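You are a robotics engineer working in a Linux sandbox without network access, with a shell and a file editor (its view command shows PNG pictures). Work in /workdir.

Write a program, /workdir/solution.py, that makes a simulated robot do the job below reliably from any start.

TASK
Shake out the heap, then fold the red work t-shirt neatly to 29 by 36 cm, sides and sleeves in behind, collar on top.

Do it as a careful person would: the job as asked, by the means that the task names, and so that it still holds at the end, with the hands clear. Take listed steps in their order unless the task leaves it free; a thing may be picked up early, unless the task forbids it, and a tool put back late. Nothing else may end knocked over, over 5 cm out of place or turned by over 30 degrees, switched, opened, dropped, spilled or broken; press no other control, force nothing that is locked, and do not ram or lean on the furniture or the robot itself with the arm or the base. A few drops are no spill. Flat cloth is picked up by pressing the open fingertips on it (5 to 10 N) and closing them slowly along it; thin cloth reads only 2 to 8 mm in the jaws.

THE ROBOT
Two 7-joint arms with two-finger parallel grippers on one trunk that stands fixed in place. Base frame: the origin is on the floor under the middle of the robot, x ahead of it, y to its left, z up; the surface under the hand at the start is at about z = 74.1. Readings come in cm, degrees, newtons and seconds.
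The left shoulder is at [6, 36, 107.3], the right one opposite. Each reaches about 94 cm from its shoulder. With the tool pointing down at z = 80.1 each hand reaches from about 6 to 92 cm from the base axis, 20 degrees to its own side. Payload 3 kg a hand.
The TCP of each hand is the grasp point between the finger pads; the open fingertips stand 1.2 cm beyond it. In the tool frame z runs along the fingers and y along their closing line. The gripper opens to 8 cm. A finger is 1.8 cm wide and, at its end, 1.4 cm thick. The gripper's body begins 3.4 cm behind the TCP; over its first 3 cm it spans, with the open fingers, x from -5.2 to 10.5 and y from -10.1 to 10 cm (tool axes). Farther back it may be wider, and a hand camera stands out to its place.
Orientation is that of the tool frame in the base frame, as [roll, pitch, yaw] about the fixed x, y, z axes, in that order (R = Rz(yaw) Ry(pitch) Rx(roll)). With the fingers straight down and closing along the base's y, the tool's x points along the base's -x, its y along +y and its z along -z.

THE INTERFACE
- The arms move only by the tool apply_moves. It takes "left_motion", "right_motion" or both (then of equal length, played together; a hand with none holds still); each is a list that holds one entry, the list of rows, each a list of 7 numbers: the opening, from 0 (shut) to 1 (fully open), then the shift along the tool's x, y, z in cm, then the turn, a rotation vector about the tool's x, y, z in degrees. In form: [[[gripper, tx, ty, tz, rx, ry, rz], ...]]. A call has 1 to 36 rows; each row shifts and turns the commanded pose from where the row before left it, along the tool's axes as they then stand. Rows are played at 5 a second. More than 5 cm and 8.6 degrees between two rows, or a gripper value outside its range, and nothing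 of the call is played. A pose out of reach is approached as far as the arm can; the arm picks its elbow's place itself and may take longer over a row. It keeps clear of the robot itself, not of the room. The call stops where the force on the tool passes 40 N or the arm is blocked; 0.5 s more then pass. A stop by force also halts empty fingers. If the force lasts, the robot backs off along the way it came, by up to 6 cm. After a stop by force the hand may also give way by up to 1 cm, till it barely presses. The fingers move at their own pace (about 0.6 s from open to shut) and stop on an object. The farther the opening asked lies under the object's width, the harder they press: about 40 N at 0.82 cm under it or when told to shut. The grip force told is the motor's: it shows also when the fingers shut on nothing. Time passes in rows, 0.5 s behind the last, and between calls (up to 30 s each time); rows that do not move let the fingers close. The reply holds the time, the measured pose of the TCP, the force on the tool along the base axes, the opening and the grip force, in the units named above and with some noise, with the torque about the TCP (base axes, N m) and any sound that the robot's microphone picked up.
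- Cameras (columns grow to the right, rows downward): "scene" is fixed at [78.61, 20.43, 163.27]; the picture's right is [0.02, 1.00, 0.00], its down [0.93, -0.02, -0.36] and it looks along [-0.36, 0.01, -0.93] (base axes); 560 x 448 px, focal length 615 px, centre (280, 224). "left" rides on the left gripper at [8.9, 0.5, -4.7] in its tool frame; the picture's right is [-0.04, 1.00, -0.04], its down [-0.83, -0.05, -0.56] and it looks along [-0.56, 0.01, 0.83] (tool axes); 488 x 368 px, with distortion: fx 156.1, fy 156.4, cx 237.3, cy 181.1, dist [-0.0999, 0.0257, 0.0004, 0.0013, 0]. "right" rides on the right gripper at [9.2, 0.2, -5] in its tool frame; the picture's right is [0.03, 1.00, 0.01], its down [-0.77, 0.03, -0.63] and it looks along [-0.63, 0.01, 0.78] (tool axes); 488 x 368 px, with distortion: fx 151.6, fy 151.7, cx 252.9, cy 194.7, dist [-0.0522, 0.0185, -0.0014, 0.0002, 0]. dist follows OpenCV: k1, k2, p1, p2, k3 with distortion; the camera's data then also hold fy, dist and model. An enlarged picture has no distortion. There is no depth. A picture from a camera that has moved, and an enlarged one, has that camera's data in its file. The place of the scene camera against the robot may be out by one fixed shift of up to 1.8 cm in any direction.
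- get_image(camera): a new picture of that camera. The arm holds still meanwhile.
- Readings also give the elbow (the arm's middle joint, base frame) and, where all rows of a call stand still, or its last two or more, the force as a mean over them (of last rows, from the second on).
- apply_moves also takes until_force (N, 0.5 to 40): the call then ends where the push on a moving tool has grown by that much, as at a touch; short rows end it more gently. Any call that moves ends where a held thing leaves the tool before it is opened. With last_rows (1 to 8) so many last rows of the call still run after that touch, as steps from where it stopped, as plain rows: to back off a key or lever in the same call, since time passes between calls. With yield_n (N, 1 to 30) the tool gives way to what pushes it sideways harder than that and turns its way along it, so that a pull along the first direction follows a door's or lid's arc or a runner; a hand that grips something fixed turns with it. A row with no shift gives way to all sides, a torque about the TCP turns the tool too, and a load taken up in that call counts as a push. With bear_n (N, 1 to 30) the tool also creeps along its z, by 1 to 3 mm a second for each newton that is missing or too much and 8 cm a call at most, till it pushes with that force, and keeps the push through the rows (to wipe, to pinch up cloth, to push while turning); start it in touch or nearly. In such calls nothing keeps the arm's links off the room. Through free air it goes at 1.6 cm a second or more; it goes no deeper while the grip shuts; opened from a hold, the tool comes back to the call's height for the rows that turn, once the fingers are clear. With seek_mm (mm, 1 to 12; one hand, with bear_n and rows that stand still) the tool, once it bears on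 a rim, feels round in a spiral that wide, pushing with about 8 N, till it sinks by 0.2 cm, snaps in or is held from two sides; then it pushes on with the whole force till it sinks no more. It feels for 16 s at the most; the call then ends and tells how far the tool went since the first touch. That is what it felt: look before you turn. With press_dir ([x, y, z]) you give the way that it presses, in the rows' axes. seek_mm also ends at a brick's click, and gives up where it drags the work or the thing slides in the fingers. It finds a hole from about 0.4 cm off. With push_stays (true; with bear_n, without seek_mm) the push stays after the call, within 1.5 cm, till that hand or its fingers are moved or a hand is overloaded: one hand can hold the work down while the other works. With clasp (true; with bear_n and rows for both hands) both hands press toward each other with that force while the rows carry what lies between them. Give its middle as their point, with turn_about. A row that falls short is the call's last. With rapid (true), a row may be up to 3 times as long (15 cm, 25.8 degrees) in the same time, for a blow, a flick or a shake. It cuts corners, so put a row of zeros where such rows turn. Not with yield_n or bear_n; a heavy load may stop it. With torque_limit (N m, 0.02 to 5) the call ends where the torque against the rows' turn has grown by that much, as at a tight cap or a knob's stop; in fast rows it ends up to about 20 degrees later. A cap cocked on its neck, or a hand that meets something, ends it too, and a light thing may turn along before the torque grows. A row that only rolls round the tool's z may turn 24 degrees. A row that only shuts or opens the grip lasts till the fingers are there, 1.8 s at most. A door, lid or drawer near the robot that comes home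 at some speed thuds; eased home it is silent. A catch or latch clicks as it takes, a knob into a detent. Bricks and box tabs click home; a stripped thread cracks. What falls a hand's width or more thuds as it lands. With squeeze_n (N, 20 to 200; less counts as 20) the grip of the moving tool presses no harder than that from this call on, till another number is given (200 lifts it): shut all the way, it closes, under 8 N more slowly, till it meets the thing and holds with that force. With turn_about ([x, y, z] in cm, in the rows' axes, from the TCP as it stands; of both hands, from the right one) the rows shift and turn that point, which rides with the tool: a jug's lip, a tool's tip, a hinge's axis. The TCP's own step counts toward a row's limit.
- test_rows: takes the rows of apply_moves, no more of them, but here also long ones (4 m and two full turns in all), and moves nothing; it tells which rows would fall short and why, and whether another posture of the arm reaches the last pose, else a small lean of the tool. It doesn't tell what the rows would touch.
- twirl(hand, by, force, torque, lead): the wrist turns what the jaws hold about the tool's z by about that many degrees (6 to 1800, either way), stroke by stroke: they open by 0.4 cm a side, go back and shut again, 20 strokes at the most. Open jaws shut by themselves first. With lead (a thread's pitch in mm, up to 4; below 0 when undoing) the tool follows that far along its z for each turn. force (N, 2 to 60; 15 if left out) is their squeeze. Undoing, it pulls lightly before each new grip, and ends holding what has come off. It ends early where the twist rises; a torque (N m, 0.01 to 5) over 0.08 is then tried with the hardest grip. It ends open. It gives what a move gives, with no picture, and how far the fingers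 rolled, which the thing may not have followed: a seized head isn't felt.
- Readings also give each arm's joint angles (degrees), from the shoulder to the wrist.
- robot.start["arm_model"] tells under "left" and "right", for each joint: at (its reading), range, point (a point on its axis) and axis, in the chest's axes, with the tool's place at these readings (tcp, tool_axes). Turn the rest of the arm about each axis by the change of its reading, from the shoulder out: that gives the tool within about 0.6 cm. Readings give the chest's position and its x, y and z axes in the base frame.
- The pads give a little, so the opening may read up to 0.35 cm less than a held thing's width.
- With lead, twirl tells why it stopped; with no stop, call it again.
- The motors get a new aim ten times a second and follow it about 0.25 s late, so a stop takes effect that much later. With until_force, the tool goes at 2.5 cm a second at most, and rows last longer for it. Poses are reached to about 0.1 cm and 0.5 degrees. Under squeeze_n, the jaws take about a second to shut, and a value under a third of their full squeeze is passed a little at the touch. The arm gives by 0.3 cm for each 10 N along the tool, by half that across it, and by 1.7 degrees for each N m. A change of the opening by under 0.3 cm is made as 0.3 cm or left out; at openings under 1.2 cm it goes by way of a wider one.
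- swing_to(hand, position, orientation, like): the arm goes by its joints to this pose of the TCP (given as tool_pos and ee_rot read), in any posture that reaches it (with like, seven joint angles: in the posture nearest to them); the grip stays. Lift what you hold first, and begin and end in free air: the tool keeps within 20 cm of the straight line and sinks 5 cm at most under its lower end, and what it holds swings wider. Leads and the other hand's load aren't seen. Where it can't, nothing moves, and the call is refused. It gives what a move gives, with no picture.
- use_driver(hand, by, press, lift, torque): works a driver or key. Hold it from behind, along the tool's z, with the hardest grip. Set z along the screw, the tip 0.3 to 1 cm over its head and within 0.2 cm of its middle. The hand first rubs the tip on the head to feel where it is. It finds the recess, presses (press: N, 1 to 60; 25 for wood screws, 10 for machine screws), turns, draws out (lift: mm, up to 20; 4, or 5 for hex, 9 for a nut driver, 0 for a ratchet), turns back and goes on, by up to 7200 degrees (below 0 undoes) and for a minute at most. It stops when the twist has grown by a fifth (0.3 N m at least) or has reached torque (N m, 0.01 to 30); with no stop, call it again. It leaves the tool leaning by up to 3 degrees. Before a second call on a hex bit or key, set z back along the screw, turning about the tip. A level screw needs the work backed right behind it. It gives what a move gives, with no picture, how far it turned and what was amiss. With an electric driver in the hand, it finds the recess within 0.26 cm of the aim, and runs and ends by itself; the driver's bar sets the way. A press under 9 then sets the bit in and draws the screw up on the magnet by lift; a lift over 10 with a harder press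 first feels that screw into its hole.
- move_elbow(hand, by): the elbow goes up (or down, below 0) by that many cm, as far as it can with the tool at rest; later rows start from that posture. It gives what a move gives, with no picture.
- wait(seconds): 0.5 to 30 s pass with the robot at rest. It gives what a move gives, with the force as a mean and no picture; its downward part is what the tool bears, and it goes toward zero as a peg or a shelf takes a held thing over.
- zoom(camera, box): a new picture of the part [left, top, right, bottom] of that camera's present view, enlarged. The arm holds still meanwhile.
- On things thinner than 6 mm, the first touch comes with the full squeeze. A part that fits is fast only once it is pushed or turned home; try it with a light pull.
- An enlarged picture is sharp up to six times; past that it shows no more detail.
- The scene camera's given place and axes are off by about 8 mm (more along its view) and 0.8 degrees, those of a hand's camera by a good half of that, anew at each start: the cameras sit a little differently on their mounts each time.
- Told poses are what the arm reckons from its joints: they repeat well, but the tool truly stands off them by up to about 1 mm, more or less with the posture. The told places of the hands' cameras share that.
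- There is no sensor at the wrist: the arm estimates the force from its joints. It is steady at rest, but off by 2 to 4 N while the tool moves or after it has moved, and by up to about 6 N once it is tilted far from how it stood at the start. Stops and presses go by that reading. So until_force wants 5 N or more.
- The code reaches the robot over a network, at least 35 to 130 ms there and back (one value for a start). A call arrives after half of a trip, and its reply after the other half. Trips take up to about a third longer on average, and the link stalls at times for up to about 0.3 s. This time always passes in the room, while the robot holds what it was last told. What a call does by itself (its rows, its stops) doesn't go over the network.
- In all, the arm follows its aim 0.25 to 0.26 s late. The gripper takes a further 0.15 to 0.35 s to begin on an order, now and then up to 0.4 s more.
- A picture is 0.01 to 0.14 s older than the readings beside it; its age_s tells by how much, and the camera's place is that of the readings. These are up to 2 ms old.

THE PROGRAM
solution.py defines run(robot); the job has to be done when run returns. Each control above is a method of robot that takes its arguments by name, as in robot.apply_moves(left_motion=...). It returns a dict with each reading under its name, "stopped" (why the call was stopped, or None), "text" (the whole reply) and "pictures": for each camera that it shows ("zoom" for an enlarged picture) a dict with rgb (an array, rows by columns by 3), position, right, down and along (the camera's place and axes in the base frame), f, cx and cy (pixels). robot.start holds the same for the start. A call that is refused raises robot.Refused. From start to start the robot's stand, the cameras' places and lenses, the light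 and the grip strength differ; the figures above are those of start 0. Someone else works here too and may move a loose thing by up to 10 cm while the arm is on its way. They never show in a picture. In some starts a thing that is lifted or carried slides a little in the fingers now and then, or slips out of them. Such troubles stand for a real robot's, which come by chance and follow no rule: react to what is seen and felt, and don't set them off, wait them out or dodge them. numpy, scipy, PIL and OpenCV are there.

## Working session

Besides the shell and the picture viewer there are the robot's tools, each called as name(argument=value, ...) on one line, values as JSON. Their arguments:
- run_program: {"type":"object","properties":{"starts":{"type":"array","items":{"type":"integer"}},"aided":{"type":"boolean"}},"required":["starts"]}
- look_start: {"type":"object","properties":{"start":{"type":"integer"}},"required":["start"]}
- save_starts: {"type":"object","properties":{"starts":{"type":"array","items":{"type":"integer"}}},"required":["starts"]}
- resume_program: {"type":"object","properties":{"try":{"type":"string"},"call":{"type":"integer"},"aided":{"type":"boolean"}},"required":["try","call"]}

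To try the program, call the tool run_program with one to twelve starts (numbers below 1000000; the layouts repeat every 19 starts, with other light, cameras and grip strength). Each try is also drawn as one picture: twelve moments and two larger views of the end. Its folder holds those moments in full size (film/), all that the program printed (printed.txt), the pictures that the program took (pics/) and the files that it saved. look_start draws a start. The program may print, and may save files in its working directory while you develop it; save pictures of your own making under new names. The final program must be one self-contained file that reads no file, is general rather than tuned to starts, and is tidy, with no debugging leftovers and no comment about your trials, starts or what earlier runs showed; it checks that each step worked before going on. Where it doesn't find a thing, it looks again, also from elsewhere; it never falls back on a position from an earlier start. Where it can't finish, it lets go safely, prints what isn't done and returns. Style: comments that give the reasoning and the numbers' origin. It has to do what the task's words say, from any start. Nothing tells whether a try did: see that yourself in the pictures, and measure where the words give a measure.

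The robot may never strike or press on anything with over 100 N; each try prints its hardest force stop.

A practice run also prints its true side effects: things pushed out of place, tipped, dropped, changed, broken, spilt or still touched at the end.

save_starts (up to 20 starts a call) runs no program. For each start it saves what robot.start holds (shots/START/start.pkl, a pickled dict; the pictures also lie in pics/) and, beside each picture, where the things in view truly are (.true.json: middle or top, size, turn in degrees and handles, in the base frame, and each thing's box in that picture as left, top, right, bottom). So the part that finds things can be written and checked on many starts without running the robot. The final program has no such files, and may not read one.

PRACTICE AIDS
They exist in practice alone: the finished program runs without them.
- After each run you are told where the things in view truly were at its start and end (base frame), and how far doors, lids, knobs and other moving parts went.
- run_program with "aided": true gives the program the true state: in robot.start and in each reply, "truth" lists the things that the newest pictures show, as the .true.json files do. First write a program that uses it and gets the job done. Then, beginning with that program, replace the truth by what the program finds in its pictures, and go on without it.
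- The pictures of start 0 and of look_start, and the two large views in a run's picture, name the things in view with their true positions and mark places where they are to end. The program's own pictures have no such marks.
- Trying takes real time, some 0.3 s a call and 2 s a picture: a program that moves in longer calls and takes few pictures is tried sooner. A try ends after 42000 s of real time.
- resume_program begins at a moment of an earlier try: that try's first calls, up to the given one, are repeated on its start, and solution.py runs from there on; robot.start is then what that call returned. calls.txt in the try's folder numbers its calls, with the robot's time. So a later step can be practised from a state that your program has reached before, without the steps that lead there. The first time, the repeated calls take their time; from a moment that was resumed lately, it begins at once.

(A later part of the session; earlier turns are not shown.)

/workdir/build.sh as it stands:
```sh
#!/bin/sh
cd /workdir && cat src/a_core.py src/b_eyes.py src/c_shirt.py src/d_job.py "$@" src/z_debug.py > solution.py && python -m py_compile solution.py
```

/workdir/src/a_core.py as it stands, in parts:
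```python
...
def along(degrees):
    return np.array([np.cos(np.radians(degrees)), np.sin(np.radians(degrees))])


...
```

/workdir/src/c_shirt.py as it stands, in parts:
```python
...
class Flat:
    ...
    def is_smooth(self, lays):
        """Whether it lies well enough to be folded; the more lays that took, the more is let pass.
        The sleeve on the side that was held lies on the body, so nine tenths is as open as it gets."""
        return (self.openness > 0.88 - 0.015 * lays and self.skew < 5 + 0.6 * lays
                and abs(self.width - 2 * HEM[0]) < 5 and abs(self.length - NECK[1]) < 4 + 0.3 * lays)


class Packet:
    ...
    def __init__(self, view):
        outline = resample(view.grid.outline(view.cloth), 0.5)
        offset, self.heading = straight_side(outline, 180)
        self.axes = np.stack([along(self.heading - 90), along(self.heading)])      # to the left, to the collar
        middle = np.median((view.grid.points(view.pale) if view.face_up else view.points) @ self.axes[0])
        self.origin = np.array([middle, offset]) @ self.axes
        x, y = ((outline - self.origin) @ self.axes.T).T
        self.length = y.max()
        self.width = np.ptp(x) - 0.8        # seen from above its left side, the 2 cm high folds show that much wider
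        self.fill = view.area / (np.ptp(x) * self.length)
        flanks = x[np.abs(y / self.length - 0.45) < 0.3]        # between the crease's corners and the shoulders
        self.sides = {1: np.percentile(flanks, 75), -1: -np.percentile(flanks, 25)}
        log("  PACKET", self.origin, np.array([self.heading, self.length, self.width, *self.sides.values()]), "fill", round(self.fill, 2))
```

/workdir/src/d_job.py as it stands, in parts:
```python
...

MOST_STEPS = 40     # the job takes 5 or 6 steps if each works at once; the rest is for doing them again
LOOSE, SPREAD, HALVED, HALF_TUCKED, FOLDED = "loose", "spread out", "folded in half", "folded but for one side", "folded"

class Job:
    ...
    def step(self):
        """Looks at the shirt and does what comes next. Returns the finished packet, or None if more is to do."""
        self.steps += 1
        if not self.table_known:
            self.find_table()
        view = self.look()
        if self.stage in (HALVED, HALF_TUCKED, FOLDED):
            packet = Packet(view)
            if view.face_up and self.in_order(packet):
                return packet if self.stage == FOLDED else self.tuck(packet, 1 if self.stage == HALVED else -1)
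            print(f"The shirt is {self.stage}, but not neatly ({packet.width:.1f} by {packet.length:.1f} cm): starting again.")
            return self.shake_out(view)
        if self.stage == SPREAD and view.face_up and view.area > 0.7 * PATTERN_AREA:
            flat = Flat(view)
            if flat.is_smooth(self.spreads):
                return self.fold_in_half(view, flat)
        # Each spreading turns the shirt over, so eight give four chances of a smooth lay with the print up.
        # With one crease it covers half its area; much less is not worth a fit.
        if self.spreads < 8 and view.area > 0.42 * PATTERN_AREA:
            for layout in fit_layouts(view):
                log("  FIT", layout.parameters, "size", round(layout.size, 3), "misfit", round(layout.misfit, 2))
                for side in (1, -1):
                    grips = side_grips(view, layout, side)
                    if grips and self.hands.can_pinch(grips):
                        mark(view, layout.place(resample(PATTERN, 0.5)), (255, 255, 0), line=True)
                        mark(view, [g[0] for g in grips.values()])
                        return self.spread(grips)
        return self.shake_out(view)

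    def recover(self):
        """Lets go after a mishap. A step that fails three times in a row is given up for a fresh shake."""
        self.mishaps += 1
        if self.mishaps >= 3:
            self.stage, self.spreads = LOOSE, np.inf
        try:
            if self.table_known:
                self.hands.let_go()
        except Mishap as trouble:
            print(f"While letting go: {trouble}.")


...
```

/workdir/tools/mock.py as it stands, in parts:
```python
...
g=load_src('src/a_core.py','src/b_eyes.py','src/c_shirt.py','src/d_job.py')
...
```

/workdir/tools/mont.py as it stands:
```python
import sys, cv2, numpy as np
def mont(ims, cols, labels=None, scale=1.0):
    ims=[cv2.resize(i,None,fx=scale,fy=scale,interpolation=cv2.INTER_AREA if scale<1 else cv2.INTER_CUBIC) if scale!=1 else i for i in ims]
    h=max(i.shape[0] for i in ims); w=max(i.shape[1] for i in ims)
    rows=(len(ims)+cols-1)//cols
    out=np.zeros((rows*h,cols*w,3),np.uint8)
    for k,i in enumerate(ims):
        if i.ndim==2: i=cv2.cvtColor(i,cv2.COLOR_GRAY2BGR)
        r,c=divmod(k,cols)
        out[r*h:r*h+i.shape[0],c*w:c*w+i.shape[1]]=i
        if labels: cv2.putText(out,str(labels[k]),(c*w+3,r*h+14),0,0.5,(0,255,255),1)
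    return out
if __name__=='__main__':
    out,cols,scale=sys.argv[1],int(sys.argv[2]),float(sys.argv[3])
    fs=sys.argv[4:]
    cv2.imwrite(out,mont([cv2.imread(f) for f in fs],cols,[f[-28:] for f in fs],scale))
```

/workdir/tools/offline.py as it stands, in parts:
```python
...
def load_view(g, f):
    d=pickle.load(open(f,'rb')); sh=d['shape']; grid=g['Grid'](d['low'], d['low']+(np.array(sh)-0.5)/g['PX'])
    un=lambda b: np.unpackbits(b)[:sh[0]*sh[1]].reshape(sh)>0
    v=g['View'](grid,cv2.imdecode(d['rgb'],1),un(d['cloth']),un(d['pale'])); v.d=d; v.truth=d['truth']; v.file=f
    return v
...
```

```bash
cd /workdir && grep -m2 -A1 "until_force': 6" runs/012_start0/log.txt | cut -c1-220 && python - <<'E'
p='/workdir/tools/offline.py'; s=open(p).read()
s=s.replace('''    v=g['View'](grid,cv2.imdecode(d['rgb'],1),un(d['cloth']),un(d['pale']));''','''    rgb=cv2.imdecode(d['rgb'],1); pale=g['morph'](un(d['cloth']),cv2.MORPH_ERODE,0.8); tint=g['chroma'](rgb)-d['grey']['left']
    if pale.any(): pale&=(tint[...,0]<0.6*np.median(tint[pale][:,0]))&(rgb[...,1]>1.3*np.median(rgb[pale][:,1]))
    v=g['View'](grid,rgb,un(d['cloth']),pale);''')
open(p,'w').write(s)
p='/workdir/src/c_shirt.py'; s=open(p).read()
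s=s.replace("so nine tenths is as open as it gets.","so 0.93 is as open as it gets.").replace("0.88 - 0.015 * lays","0.91 - 0.015 * lays")
open(p,'w').write(s)
p='/workdir/src/d_job.py'; s=open(p).read()
s=s.replace('''LOOSE, SPREAD, HALVED''','''MOST_SPREADS = 8    # in a row; each turns the shirt over, so that is four chances of a smooth lay with the print up
LOOSE, SPREAD, HALVED''',1).replace('''        # Each spreading turns the shirt over, so eight give four chances of a smooth lay with the print up.
''','').replace("self.spreads < 8","self.spreads < MOST_SPREADS").replace("LOOSE, np.inf","LOOSE, MOST_SPREADS")
open(p,'w').write(s)
E
A=""; for s in 0 1 3 5 7 8 11 17; do set -- $(ls runs/012_start$s/v*.pkl | tail -4); A="$A $1:0 $2:1 $3:2 $4:3"; done; python tools/mock.py $A | grep -vE "LAY|BARE|TAUT|FIT" | sed 's/runs.012_//; s/ sh .*//' | awk '/^start/{printf "\n"} {printf "%s ", $0}'; echo;  python tools/mock.py runs/012_start7/v0[4567]*.pkl:0 $(for f in runs/012_start7/v0[4567]*.pkl runs/012_start10/v0[89]*.pkl runs/012_start10/v1[012]*.pkl runs/012_start11/v0[45]*.pkl runs/012_start8/v0[45]*.pkl; do echo $f:0; done) 2>&1 | tail -3
```

```text
[6] apply_moves prepare/play [36] {'until_force': 6} t=19.2 real=13 STOP stopped in row 19 (left hand): the force on the tool changed by as much as was asked; the commanded pose now lies on the row's line, as far along a
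      l [16.1, 80.0, 1.3] F [-0.4, -0.2, 1.9] gap 8.0 q [-27, 32, 0, 128, 0, 19, -32]
--
[26] apply_moves step/shake_out/hang/play [21, 21] {'until_force': 6} t=68.5 real=810 STOP stopped in row 16 (left hand): the force on the tool changed by as much as was asked; the commanded pose now lies on the row's li
      l [22.2, 79.5, 61.9] F [-1.8, -5.5, 0.6] gap 0.43 q [0, -13, -21, 102, -2, 56, -3]

start0/v07_c89.pkl   FLAT [ 8.1 92.9 66.4 45.4  2.9] 0.882 ACT half_fold 
    d=pickle.load(open(f,'rb')); sh=d['shape']; grid=g['Grid'](d['low'], d['low']+(np.array(sh)-0.5)/g['PX'])
                  ~~~~^^^^^^^^
FileNotFoundError: [Errno 2] No such file or directory: 'runs/012_start7/v0[4567]*.pkl'Traceback (most recent call last):
  File "/workdir/tools/mock.py", line 36, in <module>
    try: job.step()
         ~~~~~~~~^^
  File "src", line 982, in step
  File "src", line 912, in fold_in_half
NameError: name 'LENGTH' is not defined
```

```bash
cd /workdir && sed -i 's/^MOST_STEPS = 40 /WIDTH, LENGTH = 29.0, 36.0\nMOST_STEPS = 40 /' src/d_job.py && A=""; for s in 0 1 3 5 7 8 11 17; do set -- $(ls runs/012_start$s/v*.pkl | tail -4); A="$A $1:0 $2:1 $3:2 $4:3"; done; F='/^start/{printf "\n"} {printf "%s ", $0}'; python tools/mock.py $A | grep -vE "LAY|BARE|TAUT|FIT" | sed 's/runs.012_//; s/ sh .*//' | awk "$F"; echo;  python tools/mock.py $(for f in runs/012_start7/v0[4567]*.pkl runs/012_start10/v0[89]*.pkl runs/012_start10/v1[012]*.pkl runs/012_start11/v0[45]*.pkl runs/012_start8/v0[45]*.pkl; do echo $f:0; done) runs/012_start*/v03_c3*.pkl runs/012_start1*/v01*.pkl 2>&1 | grep -vE "LAY|BARE|TAUT|FIT|HANG" | sed 's/runs.012_//; s/ sh .*//' | awk "$F"; python -m pyflakes solution.py 2>&1 | head
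```

```text
start0/v07_c89.pkl   FLAT [ 8.1 92.9 66.4 45.4  2.9] 0.882 ACT half_fold 
start0/v08_c104.pkl   PACKET [41.2 30.8] [180.   33.5  49.7  23.5  23.5] fill 0.88 The shirt is folded in half, but not neatly (49.7 by 33.5 cm): starting again. ACT rope   HANG [24. 34. 92.] L 77.0 ACT stretch 
start0/v09_c117.pkl   PACKET [41.8 32.5] [180.   34.   39.7  14.8  23.7] fill 0.9 ACT tuck -1 
start0/v10_c130.pkl   PACKET [42.  30.3] [182.   34.3  30.6  17.   13.3] fill 0.92 
start1/v04_c50.pkl   FLAT [ 9.1 89.6 66.8 44.5  1.4] 0.907 ACT half_fold 
start1/v05_c66.pkl   PACKET [39.6 28.4] [177.   35.7  60.3  26.5  28.7] fill 0.78 ACT tuck 1 
start1/v06_c79.pkl   PACKET [40.6 29.4] [176.3  35.8  46.2  14.1  30. ] fill 0.8 ACT tuck -1 
start1/v07_c92.pkl   PACKET [40.5 27.3] [175.6  35.8  32.2  15.3  16.7] fill 0.91 The shirt is folded, but not neatly (32.2 by 35.8 cm): starting again. ACT rope   HANG [24. 34. 92.] L 77.0 ACT stretch 
start3/v07_c88.pkl   FLAT [ 7.8 93.7 67.8 45.4  3.7] 0.893 ACT half_fold 
start3/v08_c105.pkl   PACKET [39.7 29.8] [178.   35.5  49.1  22.5  24.9] fill 0.88 ACT tuck 1 
start3/v09_c117.pkl   PACKET [40.  31.7] [180.   35.5  39.7  14.5  24.7] fill 0.9 ACT tuck -1 
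start3/v10_c130.pkl   PACKET [40.4 29. ] [181.   35.   30.7  16.7  14. ] fill 0.93 
start5/v04_c49.pkl   FLAT [10.9 83.2 65.6 44.2  5. ] 0.861 ACT spread 
start5/v05_c65.pkl   PACKET [40.3 28.9] [177.8  34.5  55.7  27.6  24.8] fill 0.84 ACT tuck 1 
start5/v06_c78.pkl   PACKET [40.7 30.8] [179.2  34.8  40.2  13.8  24.8] fill 0.88 ACT tuck -1 
start5/v07_c91.pkl   PACKET [40.5 28.5] [178.3  34.4  30.2  15.   15.5] fill 0.95 
start7/v08_c111.pkl   FLAT [ 6.9 92.2 67.1 46.2  2.7] 0.906 ACT half_fold 
start7/v09_c126.pkl   PACKET [40.9 30.1] [179.4  35.7  58.9  27.   30.1] fill 0.83 ACT tuck 1 
start7/v10_c138.pkl   PACKET [41.9 31.3] [178.1  36.1  47.6  13.3  30.8] fill 0.78 ACT tuck -1 
start7/v11_c151.pkl   PACKET [41.9 30.3] [179.   36.5  31.3  13.9  17.1] fill 0.91 The shirt is folded, but not neatly (31.3 by 36.5 cm): starting again. ACT rope   HANG [24. 34. 92.] L 77.0 ACT stretch 
start8/v06_c81.pkl   FLAT [ 8.2 89.  67.8 46.3  1. ] 0.942 ACT half_fold 
start8/v07_c97.pkl   PACKET [40.7 30.5] [178.9  35.5  53.3  24.3  26.3] fill 0.85 ACT tuck 1 
start8/v08_c110.pkl   PACKET [40.7 32. ] [179.   35.5  42.6  14.8  26.4] fill 0.87 ACT tuck -1 
start8/v09_c123.pkl   PACKET [40.7 30.6] [181.4  35.9  30.4  16.2  14.6] fill 0.93 
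start11/v06_c80.pkl   FLAT [ 8.7 84.2 65.8 47.   5.8] 0.91 ACT half_fold 
start11/v07_c95.pkl   PACKET [40.3 30. ] [179.2  34.6  53.5  25.2  25.4] fill 0.84 ACT tuck 1 
start11/v08_c108.pkl   PACKET [41.4 31.1] [179.5  34.7  39.3  13.8  24.5] fill 0.88 ACT tuck -1 
start11/v09_c121.pkl   PACKET [41.5 29.5] [179.8  35.2  30.   15.   15.5] fill 0.94 
start17/v07_c87.pkl   FLAT [10.7 90.4 65.9 43.6  2.7] 0.861 ACT spread 
start17/v08_c103.pkl   PACKET [39.3 29.8] [179.2  35.1  53.   27.8  22.5] fill 0.85 ACT tuck 1 
start17/v09_c116.pkl   PACKET [40.3 31.3] [179.2  35.1  37.5  15.5  21.5] fill 0.92 ACT tuck -1 
start17/v10_c129.pkl   PACKET [40.8 30. ] [179.   35.9  30.1  16.4  13.8] fill 0.92 

start7/v04_c50.pkl ACT spread 
start7/v05_c65.pkl ACT spread 
start7/v06_c80.pkl ACT spread 
start7/v07_c96.pkl ACT spread 
start10/v08_c98.pkl   FLAT [13.2 78.1 62.4 42.5 11.9] 0.762 ACT spread 
start10/v09_c113.pkl ACT spread 
start10/v10_c128.pkl   FLAT [ 6.9 87.7 66.  43.5 10.2] 0.83 ACT spread 
start10/v11_c143.pkl ACT spread 
start10/v12_c158.pkl   FLAT [ 7.8 83.5 64.3 46.3 12. ] 0.844 ACT spread 
start11/v04_c50.pkl   FLAT [12.7 89.9 61.6 46.5 10. ] 0.799 ACT spread 
start11/v05_c65.pkl ACT spread 
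start8/v04_c50.pkl   FLAT [11.6 84.4 63.  42.4 15.3] 0.756 ACT spread 
start8/v05_c66.pkl ACT spread 
start0/v03_c33.pkl ACT spread 
start1/v03_c34.pkl ACT spread 
start10/v03_c33.pkl ACT spread 
start11/v03_c34.pkl ACT spread 
start13/v03_c32.pkl ACT rope ACT stretch 
start17/v03_c33.pkl ACT rope ACT stretch 
start18/v03_c33.pkl ACT spread 
start3/v03_c33.pkl ACT spread 
start4/v03_c31.pkl ACT rope ACT stretch 
start5/v03_c34.pkl ACT spread 
start7/v03_c33.pkl ACT spread 
start8/v03_c34.pkl ACT spread 
start1/v01_c9.pkl ACT rope ACT stretch 
start10/v01_c9.pkl ACT rope ACT stretch 
start11/v01_c9.pkl ACT rope ACT stretch 
start13/v01_c9.pkl ACT rope ACT stretch 
start17/v01_c9.pkl ACT rope ACT stretch 
start18/v01_c9.pkl ACT rope ACT stretch 
python3.13: No module named pyflakes
```

```bash
cd /workdir && python - <<'E'
p='/workdir/src/c_shirt.py'; s=open(p).read()
s=s.replace('''        self.width = np.ptp(x) - 0.8        # seen from above its left side, the 2 cm high folds show that much wider
        self.fill = view.area / (np.ptp(x) * self.length)
''','''        breadth = min(np.ptp(outline @ along(self.heading - angle)) for angle in range(84, 97))
        self.width = breadth - 0.8      # seen from above its left side, the 2 cm high folds show that much wider
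        self.fill = view.area / (breadth * self.length)
''')
open(p,'w').write(s)
E
./build.sh
```

```text
(no output)
```

run_program(starts=[101,104,105,108,109,110,111,113,115,116,117,118], aided=true)

```text
start 101: the program ran to its end; ended at 316 s after 110 calls; force stops 0; side effects: none; picture: runs/014_start101/film.png
truly, at the start (base frame, cm): red work t-shirt middle [62.4, 23.7, 77.1], its own corners (two of the hem, then the upper outer ends) [[65.8, 32.2, 73.4], [67.6, 21.2, 73.3], [52.7, 27.9, 74.0], [72.7, 28.7, 73.2]], the middle of its top edge [54.0, 10.8, 73.7], 14% lying open; black lamp holder middle [69.6, 73.1, 76.1], turned -94.0 degrees
truly, at the end (base frame, cm): red work t-shirt middle [57.0, 9.3, 74.2], its own corners (two of the hem, then the upper outer ends) [[41.0, 6.8, 73.6], [44.3, 17.6, 73.3], [51.7, 7.3, 73.2], [56.4, 13.6, 74.1]], the middle of its top edge [39.1, 8.1, 73.3], 28% lying open
The shirt is folded, collar on top, to 28.4 by 34.5 cm.
real 3970

start 104: the program ran to its end; ended at 351 s after 122 calls; force stops 0; side effects: none; picture: runs/014_start104/film.png
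truly, at the start (base frame, cm): red work t-shirt middle [67.9, 16.6, 79.2], its own corners (two of the hem, then the upper outer ends) [[68.8, 26.0, 75.1], [69.5, 15.3, 74.9], [57.0, 26.8, 76.0], [75.0, 22.3, 74.9]], the middle of its top edge [62.8, 6.5, 75.2], 12% lying open
truly, at the end (base frame, cm): red work t-shirt middle [55.4, 2.6, 76.3], its own corners (two of the hem, then the upper outer ends) [[40.9, 4.2, 74.9], [41.1, 11.2, 74.9], [51.9, -0.8, 74.9], [52.7, 4.7, 75.3]], the middle of its top edge [38.4, 5.9, 75.1], 28% lying open
The shirt is folded, collar on top, to 29.2 by 35.4 cm.
real 4343

start 105: the program ran to its end; ended at 498 s after 176 calls; force stops 0; side effects: none; picture: runs/014_start105/film.png
truly, at the start (base frame, cm): red work t-shirt middle [52.4, 36.5, 77.5], its own corners (two of the hem, then the upper outer ends) [[46.0, 41.0, 74.0], [51.5, 30.5, 74.8], [41.0, 39.4, 74.9], [61.9, 49.8, 73.7]], the middle of its top edge [57.2, 29.6, 73.9], 15% lying open
truly, at the end (base frame, cm): red work t-shirt middle [41.2, 47.6, 74.5], its own corners (two of the hem, then the upper outer ends) [[63.5, 40.6, 74.4], [37.9, 4.2, 74.1], [70.5, 45.0, 74.6], [24.6, 70.5, 74.0]], the middle of its top edge [43.3, 71.0, 73.8], 51% lying open
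The shirt is folded in half, but not neatly (53.3 by 33.3 cm): starting again.
Not done: the shirt is not neatly folded to 29 by 36 cm. It is left loose.
real 6214

start 108: the program ran to its end; ended at 595 s after 215 calls; force stops 0; side effects: none; picture: runs/014_start108/film.png
truly, at the start (base frame, cm): red work t-shirt middle [56.9, 38.6, 77.0], its own corners (two of the hem, then the upper outer ends) [[58.2, 25.9, 73.8], [53.5, 35.9, 73.6], [66.9, 38.7, 73.7], [50.2, 27.9, 73.5]], the middle of its top edge [51.9, 51.2, 73.5], 15% lying open
truly, at the end (base frame, cm): red work t-shirt middle [53.0, 22.2, 74.7], its own corners (two of the hem, then the upper outer ends) [[37.7, 16.6, 73.8], [36.1, 24.6, 73.6], [50.9, 17.4, 73.5], [49.6, 25.5, 74.3]], the middle of its top edge [36.3, 18.1, 74.9], 26% lying open
The shirt is folded, collar on top, to 27.8 by 34.8 cm.
real 6862

start 109: the program ran to its end; ended at 531 s after 199 calls; force stops 0; side effects: none; picture: runs/014_start109/film.png
truly, at the start (base frame, cm): red work t-shirt middle [60.6, 23.1, 77.8], its own corners (two of the hem, then the upper outer ends) [[63.2, 10.3, 74.0], [60.5, 23.6, 73.8], [72.7, 30.6, 74.5], [56.8, 13.5, 73.8]], the middle of its top edge [66.3, 34.5, 73.9], 12% lying open
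truly, at the end (base frame, cm): red work t-shirt middle [58.8, 4.5, 75.1], its own corners (two of the hem, then the upper outer ends) [[46.7, -4.1, 74.9], [52.6, 2.6, 73.8], [54.2, 4.0, 73.8], [56.9, 4.1, 76.3]], the middle of its top edge [41.2, 7.5, 74.2], 28% lying open
The shirt is folded, collar on top, to 29.2 by 34.7 cm.
real 6399

start 110: the program ran to its end; ended at 370 s after 141 calls; force stops 0; side effects: none; picture: runs/014_start110/film.png
truly, at the start (base frame, cm): red work t-shirt middle [53.9, 36.3, 78.0], its own corners (two of the hem, then the upper outer ends) [[56.0, 27.2, 74.0], [51.9, 37.1, 73.8], [67.4, 30.2, 74.8], [49.0, 28.7, 73.7]], the middle of its top edge [55.4, 47.6, 74.1], 12% lying open
truly, at the end (base frame, cm): red work t-shirt middle [52.6, 19.7, 74.7], its own corners (two of the hem, then the upper outer ends) [[38.2, 13.1, 74.2], [39.6, 21.0, 73.8], [47.8, 12.7, 73.7], [49.7, 20.7, 74.1]], the middle of its top edge [34.4, 17.2, 73.8], 29% lying open
The shirt is folded, collar on top, to 30.0 by 36.0 cm.
real 4904

start 111: the program ran to its end; ended at 246 s after 117 calls; force stops 0; side effects: work tee on the floor; picture: runs/014_start111/film.png
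truly, at the start (base frame, cm): red work t-shirt middle [58.3, 38.4, 78.5], its own corners (two of the hem, then the upper outer ends) [[56.0, 47.5, 74.4], [60.3, 37.7, 74.3], [44.6, 44.3, 75.3], [63.0, 46.2, 74.2]], the middle of its top edge [57.0, 27.1, 74.5], 12% lying open
truly, at the end (base frame, cm): red work t-shirt middle [44.6, -25.8, 2.5], its own corners (two of the hem, then the upper outer ends) [[43.4, -40.6, 3.4], [52.8, -16.4, 3.1], [38.5, -23.9, 0.2], [54.0, -6.9, 0.2]], the middle of its top edge [49.9, -42.3, 0.4], 19% lying open; black lamp holder middle [50.2, 88.3, 77.1], turned -81.0 degrees; amber bulb middle [58.6, 89.7, 77.4], turned -81.0 degrees
Letting go and looking again: stopped in row 14 (left hand): the held thing left the tool; the commanded pose is now the measured one.
Letting go and looking again: the shirt is not to be seen on the table.
Letting go and looking again: the shirt is not to be seen on the table.
Letting go and looking again: the shirt is not to be seen on the table.
Letting go and looking again: the shirt is not to be seen on the table.
Letting go and looking again: the shirt is not to be seen on the table.
Letting go and looking again: the shirt is not to be seen on the table.
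Letting go and looking again: the shirt is not to be seen on the table.
Letting go and looking again: the shirt is not to be seen on the table.
Not done: the shirt is not neatly folded to 29 by 36 cm. It is left loose.
real 2268

start 113: the program ran to its end; ended at 411 s after 146 calls; force stops 0; side effects: none; picture: runs/014_start113/film.png
truly, at the start (base frame, cm): red work t-shirt middle [54.7, 36.7, 77.4], its own corners (two of the hem, then the upper outer ends) [[56.8, 27.5, 73.4], [52.7, 37.5, 73.2], [68.2, 30.5, 74.2], [49.8, 29.1, 73.1]], the middle of its top edge [56.3, 48.0, 73.5], 12% lying open
truly, at the end (base frame, cm): red work t-shirt middle [53.4, 19.3, 74.2], its own corners (two of the hem, then the upper outer ends) [[39.4, 10.8, 73.3], [40.4, 20.5, 73.4], [47.7, 12.8, 73.1], [51.3, 19.6, 74.2]], the middle of its top edge [34.9, 17.2, 73.2], 29% lying open
The shirt is folded, collar on top, to 29.2 by 36.5 cm.
real 5696

start 115: the program ran to its end; ended at 313 s after 111 calls; force stops 0; side effects: none; picture: runs/014_start115/film.png
truly, at the start (base frame, cm): red work t-shirt middle [62.9, 23.5, 78.0], its own corners (two of the hem, then the upper outer ends) [[63.1, 14.1, 74.0], [61.1, 24.7, 73.8], [74.9, 14.7, 74.8], [56.6, 17.0, 73.7]], the middle of its top edge [66.7, 34.2, 74.1], 12% lying open
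truly, at the end (base frame, cm): red work t-shirt middle [55.9, 8.7, 74.9], its own corners (two of the hem, then the upper outer ends) [[38.1, 2.6, 74.0], [43.7, 14.6, 74.0], [46.9, 6.5, 73.7], [57.8, 6.7, 73.7]], the middle of its top edge [38.1, 8.7, 74.0], 29% lying open
Letting go and looking again: a place to pinch is out of reach.
The shirt is folded, collar on top, to 30.5 by 36.4 cm.
real 3908

start 116: the program ran to its end; ended at 252 s after 93 calls; force stops 0; side effects: none; picture: runs/014_start116/film.png
truly, at the start (base frame, cm): red work t-shirt middle [69.9, 20.8, 78.2], its own corners (two of the hem, then the upper outer ends) [[70.5, 30.1, 74.2], [71.6, 19.5, 74.0], [58.7, 30.5, 75.0], [76.8, 26.7, 73.9]], the middle of its top edge [65.2, 10.4, 74.3], 12% lying open
truly, at the end (base frame, cm): red work t-shirt middle [57.2, 1.7, 74.8], its own corners (two of the hem, then the upper outer ends) [[37.4, -9.1, 74.0], [44.4, 2.6, 74.0], [47.9, -1.8, 73.9], [57.2, 2.9, 74.7]], the middle of its top edge [40.1, 3.6, 74.6], 29% lying open
The shirt is folded, collar on top, to 30.0 by 35.1 cm.
real 3226

start 117: the program ran to its end; ended at 525 s after 195 calls; force stops 0; side effects: none; picture: runs/014_start117/film.png
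truly, at the start (base frame, cm): red work t-shirt middle [65.1, 18.0, 78.3], its own corners (two of the hem, then the upper outer ends) [[64.5, 8.6, 74.2], [63.4, 19.3, 74.0], [76.3, 8.2, 75.1], [58.2, 12.1, 74.0]], the middle of its top edge [69.8, 28.4, 74.3], 12% lying open; black lamp holder middle [77.4, 69.0, 76.9], turned -98.0 degrees
truly, at the end (base frame, cm): red work t-shirt middle [57.3, 28.8, 74.6], its own corners (two of the hem, then the upper outer ends) [[66.0, 18.7, 74.2], [35.4, -9.8, 74.1], [84.5, 11.8, 74.9], [48.5, 65.5, 74.0]], the middle of its top edge [77.6, 46.6, 74.1], 64% lying open
The shirt is folded but for one side, but not neatly (40.7 by 33.0 cm): starting again.
Letting go and looking again: stopped in row 11 (left hand): the held thing left the tool; the commanded pose is now the measured one.
Not done: the shirt is not neatly folded to 29 by 36 cm. It is left loose.
real 6204

start 118: the program ran to its end; ended at 582 s after 207 calls; force stops 0; side effects: none; picture: runs/014_start118/film.png
truly, at the start (base frame, cm): red work t-shirt middle [61.9, 14.3, 78.0], its own corners (two of the hem, then the upper outer ends) [[63.7, 6.4, 74.2], [65.6, 17.3, 74.2], [70.2, 7.1, 74.2], [56.6, 10.0, 74.1]], the middle of its top edge [70.7, 26.9, 74.4], 14% lying open
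truly, at the end (base frame, cm): red work t-shirt middle [53.4, 2.6, 75.3], its own corners (two of the hem, then the upper outer ends) [[38.4, 1.5, 74.4], [40.6, 14.0, 74.1], [50.2, 0.9, 74.1], [50.0, 1.5, 75.3]], the middle of its top edge [36.3, 6.2, 74.2], 28% lying open
The shirt is folded but for one side, but not neatly (40.2 by 37.1 cm): starting again.
The shirt is folded, collar on top, to 30.2 by 35.8 cm.
real 6118
```

```bash
cd /workdir; python tools/story.py 0.62 runs/014_start111 runs/014_start105 runs/014_start117 runs/014_start118 runs/014_start108 runs/014_start109; grep -n -B22 -A22 -m1 MISHAP runs/014_start111/log.txt | cut -c1-260
```

```text
014_start111 rope | MISHAP stopped in row 14 (left hand): the held thing left th | rope | L67.0 | stretch | MISHAP the shirt is not to be seen on the table | MISHAP the shirt is not to be seen on the table | MISHAP the shirt is not to be seen on the table | MISHAP the shirt is not to be seen on the table | MISHAP the shirt is not to be seen on the table | MISHAP the shirt is not to be seen on the table | MISHAP the shirt is not t
014_start105 rope | L68.9 | stretch | m0.55 | m0.55 | m0.55 | m0.55 | rope | L72.2 | stretch | m0.35 | spread | m0.56 | spread | m0.28 | spread | m0.18 | spread | m0.23 | spread | half_fold | rope | L70.0 | stretch
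014_start117 rope | L71.5 | stretch | rope | L71.8 | stretch | m0.65 | m0.65 | m0.65 | m0.66 | m0.66 | m0.66 | rope | L75.3 | stretch | m0.42 | spread | m0.41 | spread | m0.38 | spread | half_fold | tuck 1 | rope | MISHAP stopped in row 11 (left hand): the held thing left th | rope | L65.3 | stretch
014_start118 rope | L71.2 | stretch | m0.39 | spread | half_fold | tuck 1 | rope | L74.5 | stretch | m0.42 | spread | m0.93 | spread | m0.31 | spread | m0.31 | spread | half_fold | tuck 1 | tuck -1
014_start108 rope | L41.3 | rope | L75.9 | stretch | m0.43 | spread | m0.84 | spread | m0.83 | spread | m1.06 | m1.06 | m1.06 | m1.06 | rope | L67.2 | stretch | m0.74 | m0.74 | rope | L75.9 | stretch | m0.31 | spread | m0.4 | spread | half_fold | tuck 1 | tuck -1
014_start109 rope | L43.0 | rope | L73.2 | stretch | m0.89 | m1.0 | rope | L76.8 | stretch | rope | L78.5 | stretch | m0.67 | m0.67 | m0.75 | m0.8 | rope | L74.2 | stretch | m0.37 | spread | m0.33 | spread | half_fold | tuck 1 | tuck -1
18-TABLE [32.11, -12.41, 74.13] 9.5 77.25 [28.4 93.8]
19-[9] swing_to step/look/lookouts/swing [] {'hand': 'left'} t=24.6 real=19 
20-      l [31.0, 48.0, 65.1] F [-0.3, 0.1, 0.5] gap 8.01 q [-5, -20, 0, 99, -1, 78, -174]
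21-[10] zoom step/look/top_view [] {'camera': 'left', 'box': [18, 21, 412, 252]} t=24.6 real=20 
22-  VIEW v02_c10 area 418 pale 0.8
23-ACT rope
24-[11] swing_to step/shake_out/rope/pinch/swing [] {'hand': 'left'} t=28.7 real=23 
25-      l [22.2, 50.9, 21.9] F [0.8, -1.9, 0.9] gap 8.01 q [-11, -15, 3, 154, 1, 41, -35]
26-[12] apply_moves shake_out/rope/pinch/play [3] {} t=29.8 real=24 
27-      l [21.9, 51.0, 10.3] F [0.9, -1.0, 0.9] gap 4.99 q [-11, 3, 3, 156, 0, 20, -34]
28-[13] apply_moves step/shake_out/rope/pinch/play [2] {} t=30.8 real=40 
29-      l [21.9, 51.0, 2.2] F [0.0, -0.3, 1.4] gap 4.99 q [-10, 19, 1, 153, -3, 6, -32]
30-      T {'c': [[33.5, 55.1, 0.3], [36.1, 44.8, 0.2], [21.6, 53.8, 1.0], [40.1, 52.6, 0.1]], 'neck': [31.1, 34.9, 0.5], 'open': 0.12, 'k': [[19.5, 52.2, 0.8], [24.2, 37.3, 0.2], [41.7, 39.5, 6.0], [41.3, 54.7, 0.3]], 'top': 14.1}
31-[14] apply_moves step/shake_out/rope/pinch/play [3] {'until_force': 9} t=31.9 real=89 
32-      l [22.0, 51.0, 1.4] F [-1.1, -0.9, 7.1] gap 4.99 q [-9, 21, 0, 153, -3, 5, -32]
33-      T {'c': [[33.5, 55.1, 0.3], [36.1, 44.8, 0.2], [21.9, 53.5, 0.9], [40.1, 52.6, 0.1]], 'neck': [31.1, 34.9, 0.5], 'open': 0.12, 'k': [[19.6, 52.3, 0.9], [24.2, 37.3, 0.2], [41.7, 39.5, 6.0], [41.3, 54.7, 0.3]], 'top': 13.9}
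34-[15] apply_moves step/shake_out/rope/pinch/play [3] {} t=39.0 real=449 
35-      l [22.0, 50.9, 1.4] F [-0.5, 0.5, 6.2] gap 0.83 q [-10, 21, 1, 153, -3, 5, -32]
36-      T {'c': [[33.5, 55.1, 0.3], [36.1, 44.8, 0.2], [20.9, 52.9, 0.3], [40.1, 52.6, 0.1]], 'neck': [31.1, 34.9, 0.5], 'open': 0.11, 'k': [[19.3, 52.3, 0.9], [27.0, 34.9, 1.0], [41.7, 39.5, 6.0], [41.3, 54.7, 0.3]], 'top': 13.9}
37-[16] apply_moves step/shake_out/rope/play [19] {'rapid': True} t=42.5 real=648 STOP stopped in row 14 (left hand): the held thing left the tool; the commanded pose is now the measured one
38-      l [23.9, 34.0, 88.2] F [-2.0, 1.4, 2.7] gap 0.0 q [-4, -28, 10, 91, 12, 53, -7]
39-      T {'c': [[38.2, 28.5, 0.1], [28.3, 32.6, 1.7], [24.8, 44.7, 1.5], [28.2, 30.9, 0.1]], 'neck': [23.4, 46.6, 0.3], 'open': 0.15, 'k': [[15.4, 43.5, 2.6], [26.2, 20.9, 1.0], [42.1, 26.1, 0.8], [24.8, 49.9, 0.4]], 'top': 10.0}
40:MISHAP stopped in row 14 (left hand): the held thing left the tool; the commanded pose is now the measured one
41-[17] apply_moves recover/let_go/release/play [1] {} t=43.9 real=704 
42-      l [24.0, 33.9, 88.3] F [-1.9, 2.3, 3.8] gap 3.51 q [-4, -28, 10, 91, 12, 53, -7]
43-      T {'c': [[38.2, 28.5, 0.1], [28.3, 32.6, 1.7], [24.8, 44.7, 1.5], [28.2, 30.9, 0.1]], 'neck': [23.4, 46.6, 0.3], 'open': 0.15, 'k': [[15.4, 43.5, 2.5], [26.2, 20.9, 1.0], [42.1, 26.0, 0.8], [24.8, 49.9, 0.2]], 'top': 10.0}
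44-[18] apply_moves recover/let_go/release/play [12] {'rapid': True} t=48.7 real=714 
45-     TEXT ['left hand out of reach, approached as far as the arm can: row 12 (row 12: joint 5 at its end (1 is at the shoulder); short by 0.8 cm and 0.0 degrees)']
46-      l [24.0, 33.9, 18.8] F [-2.1, 0.8, 3.5] gap 3.51 q [-55, -80, 101, 160, 163, 48, -83]
47-[19] apply_moves recover/let_go/play [12] {} t=51.8 real=717 
48-      r [18.0, 12.0, 34.9] F [-2.1, 1.5, 0.7] gap 8.01 q [25, -7, 11, 135, 93, 38, -117]
49-[20] apply_moves recover/let_go/play [9] {} t=54.9 real=719 
50-      l [22.1, 71.8, 35.9] F [-2.5, 2.3, 3.0] gap 3.51 q [-120, -53, 55, 153, 102, 99, -116]
51-[21] swing_to step/look/lookouts/park/swing [] {'hand': 'right'} t=57.8 real=721 
52-      r [1.3, -40.3, 37.9] F [0.7, 0.7, -0.1] gap 8.01 q [-10, -14, -36, 132, 40, 98, -131]
53-[22] swing_to step/look/lookouts/swing [] {'hand': 'left'} t=62.6 real=725 
54-      l [31.0, 48.0, 65.1] F [0.1, -0.8, 0.1] gap 3.51 q [-3, -20, 0, 99, -2, 79, -174]
55-[23] zoom step/look/top_view [] {'camera': 'left', 'box': [18, 19, 413, 251]} t=62.6 real=726 
56-  VIEW v03_c23 area 522 pale 0.6
57-ACT rope
58-[24] swing_to step/shake_out/rope/pinch/swing [] {'hand': 'left'} t=67.0 real=729 
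59-      l [38.9, 26.9, 22.1] F [0.0, 0.4, 1.3] gap 3.51 q [15, 18, -1, 109, 0, 51, -22]
60-[25] apply_moves shake_out/rope/pinch/play [3] {} t=68.3 real=730 
61-      l [38.9, 26.9, 10.2] F [-0.1, -1.6, 0.9] gap 4.99 q [15, 30, 0, 111, 0, 37, -21]
62-[26] apply_moves step/shake_out/rope/pinch/play [2] {} t=69.2 real=753 
```

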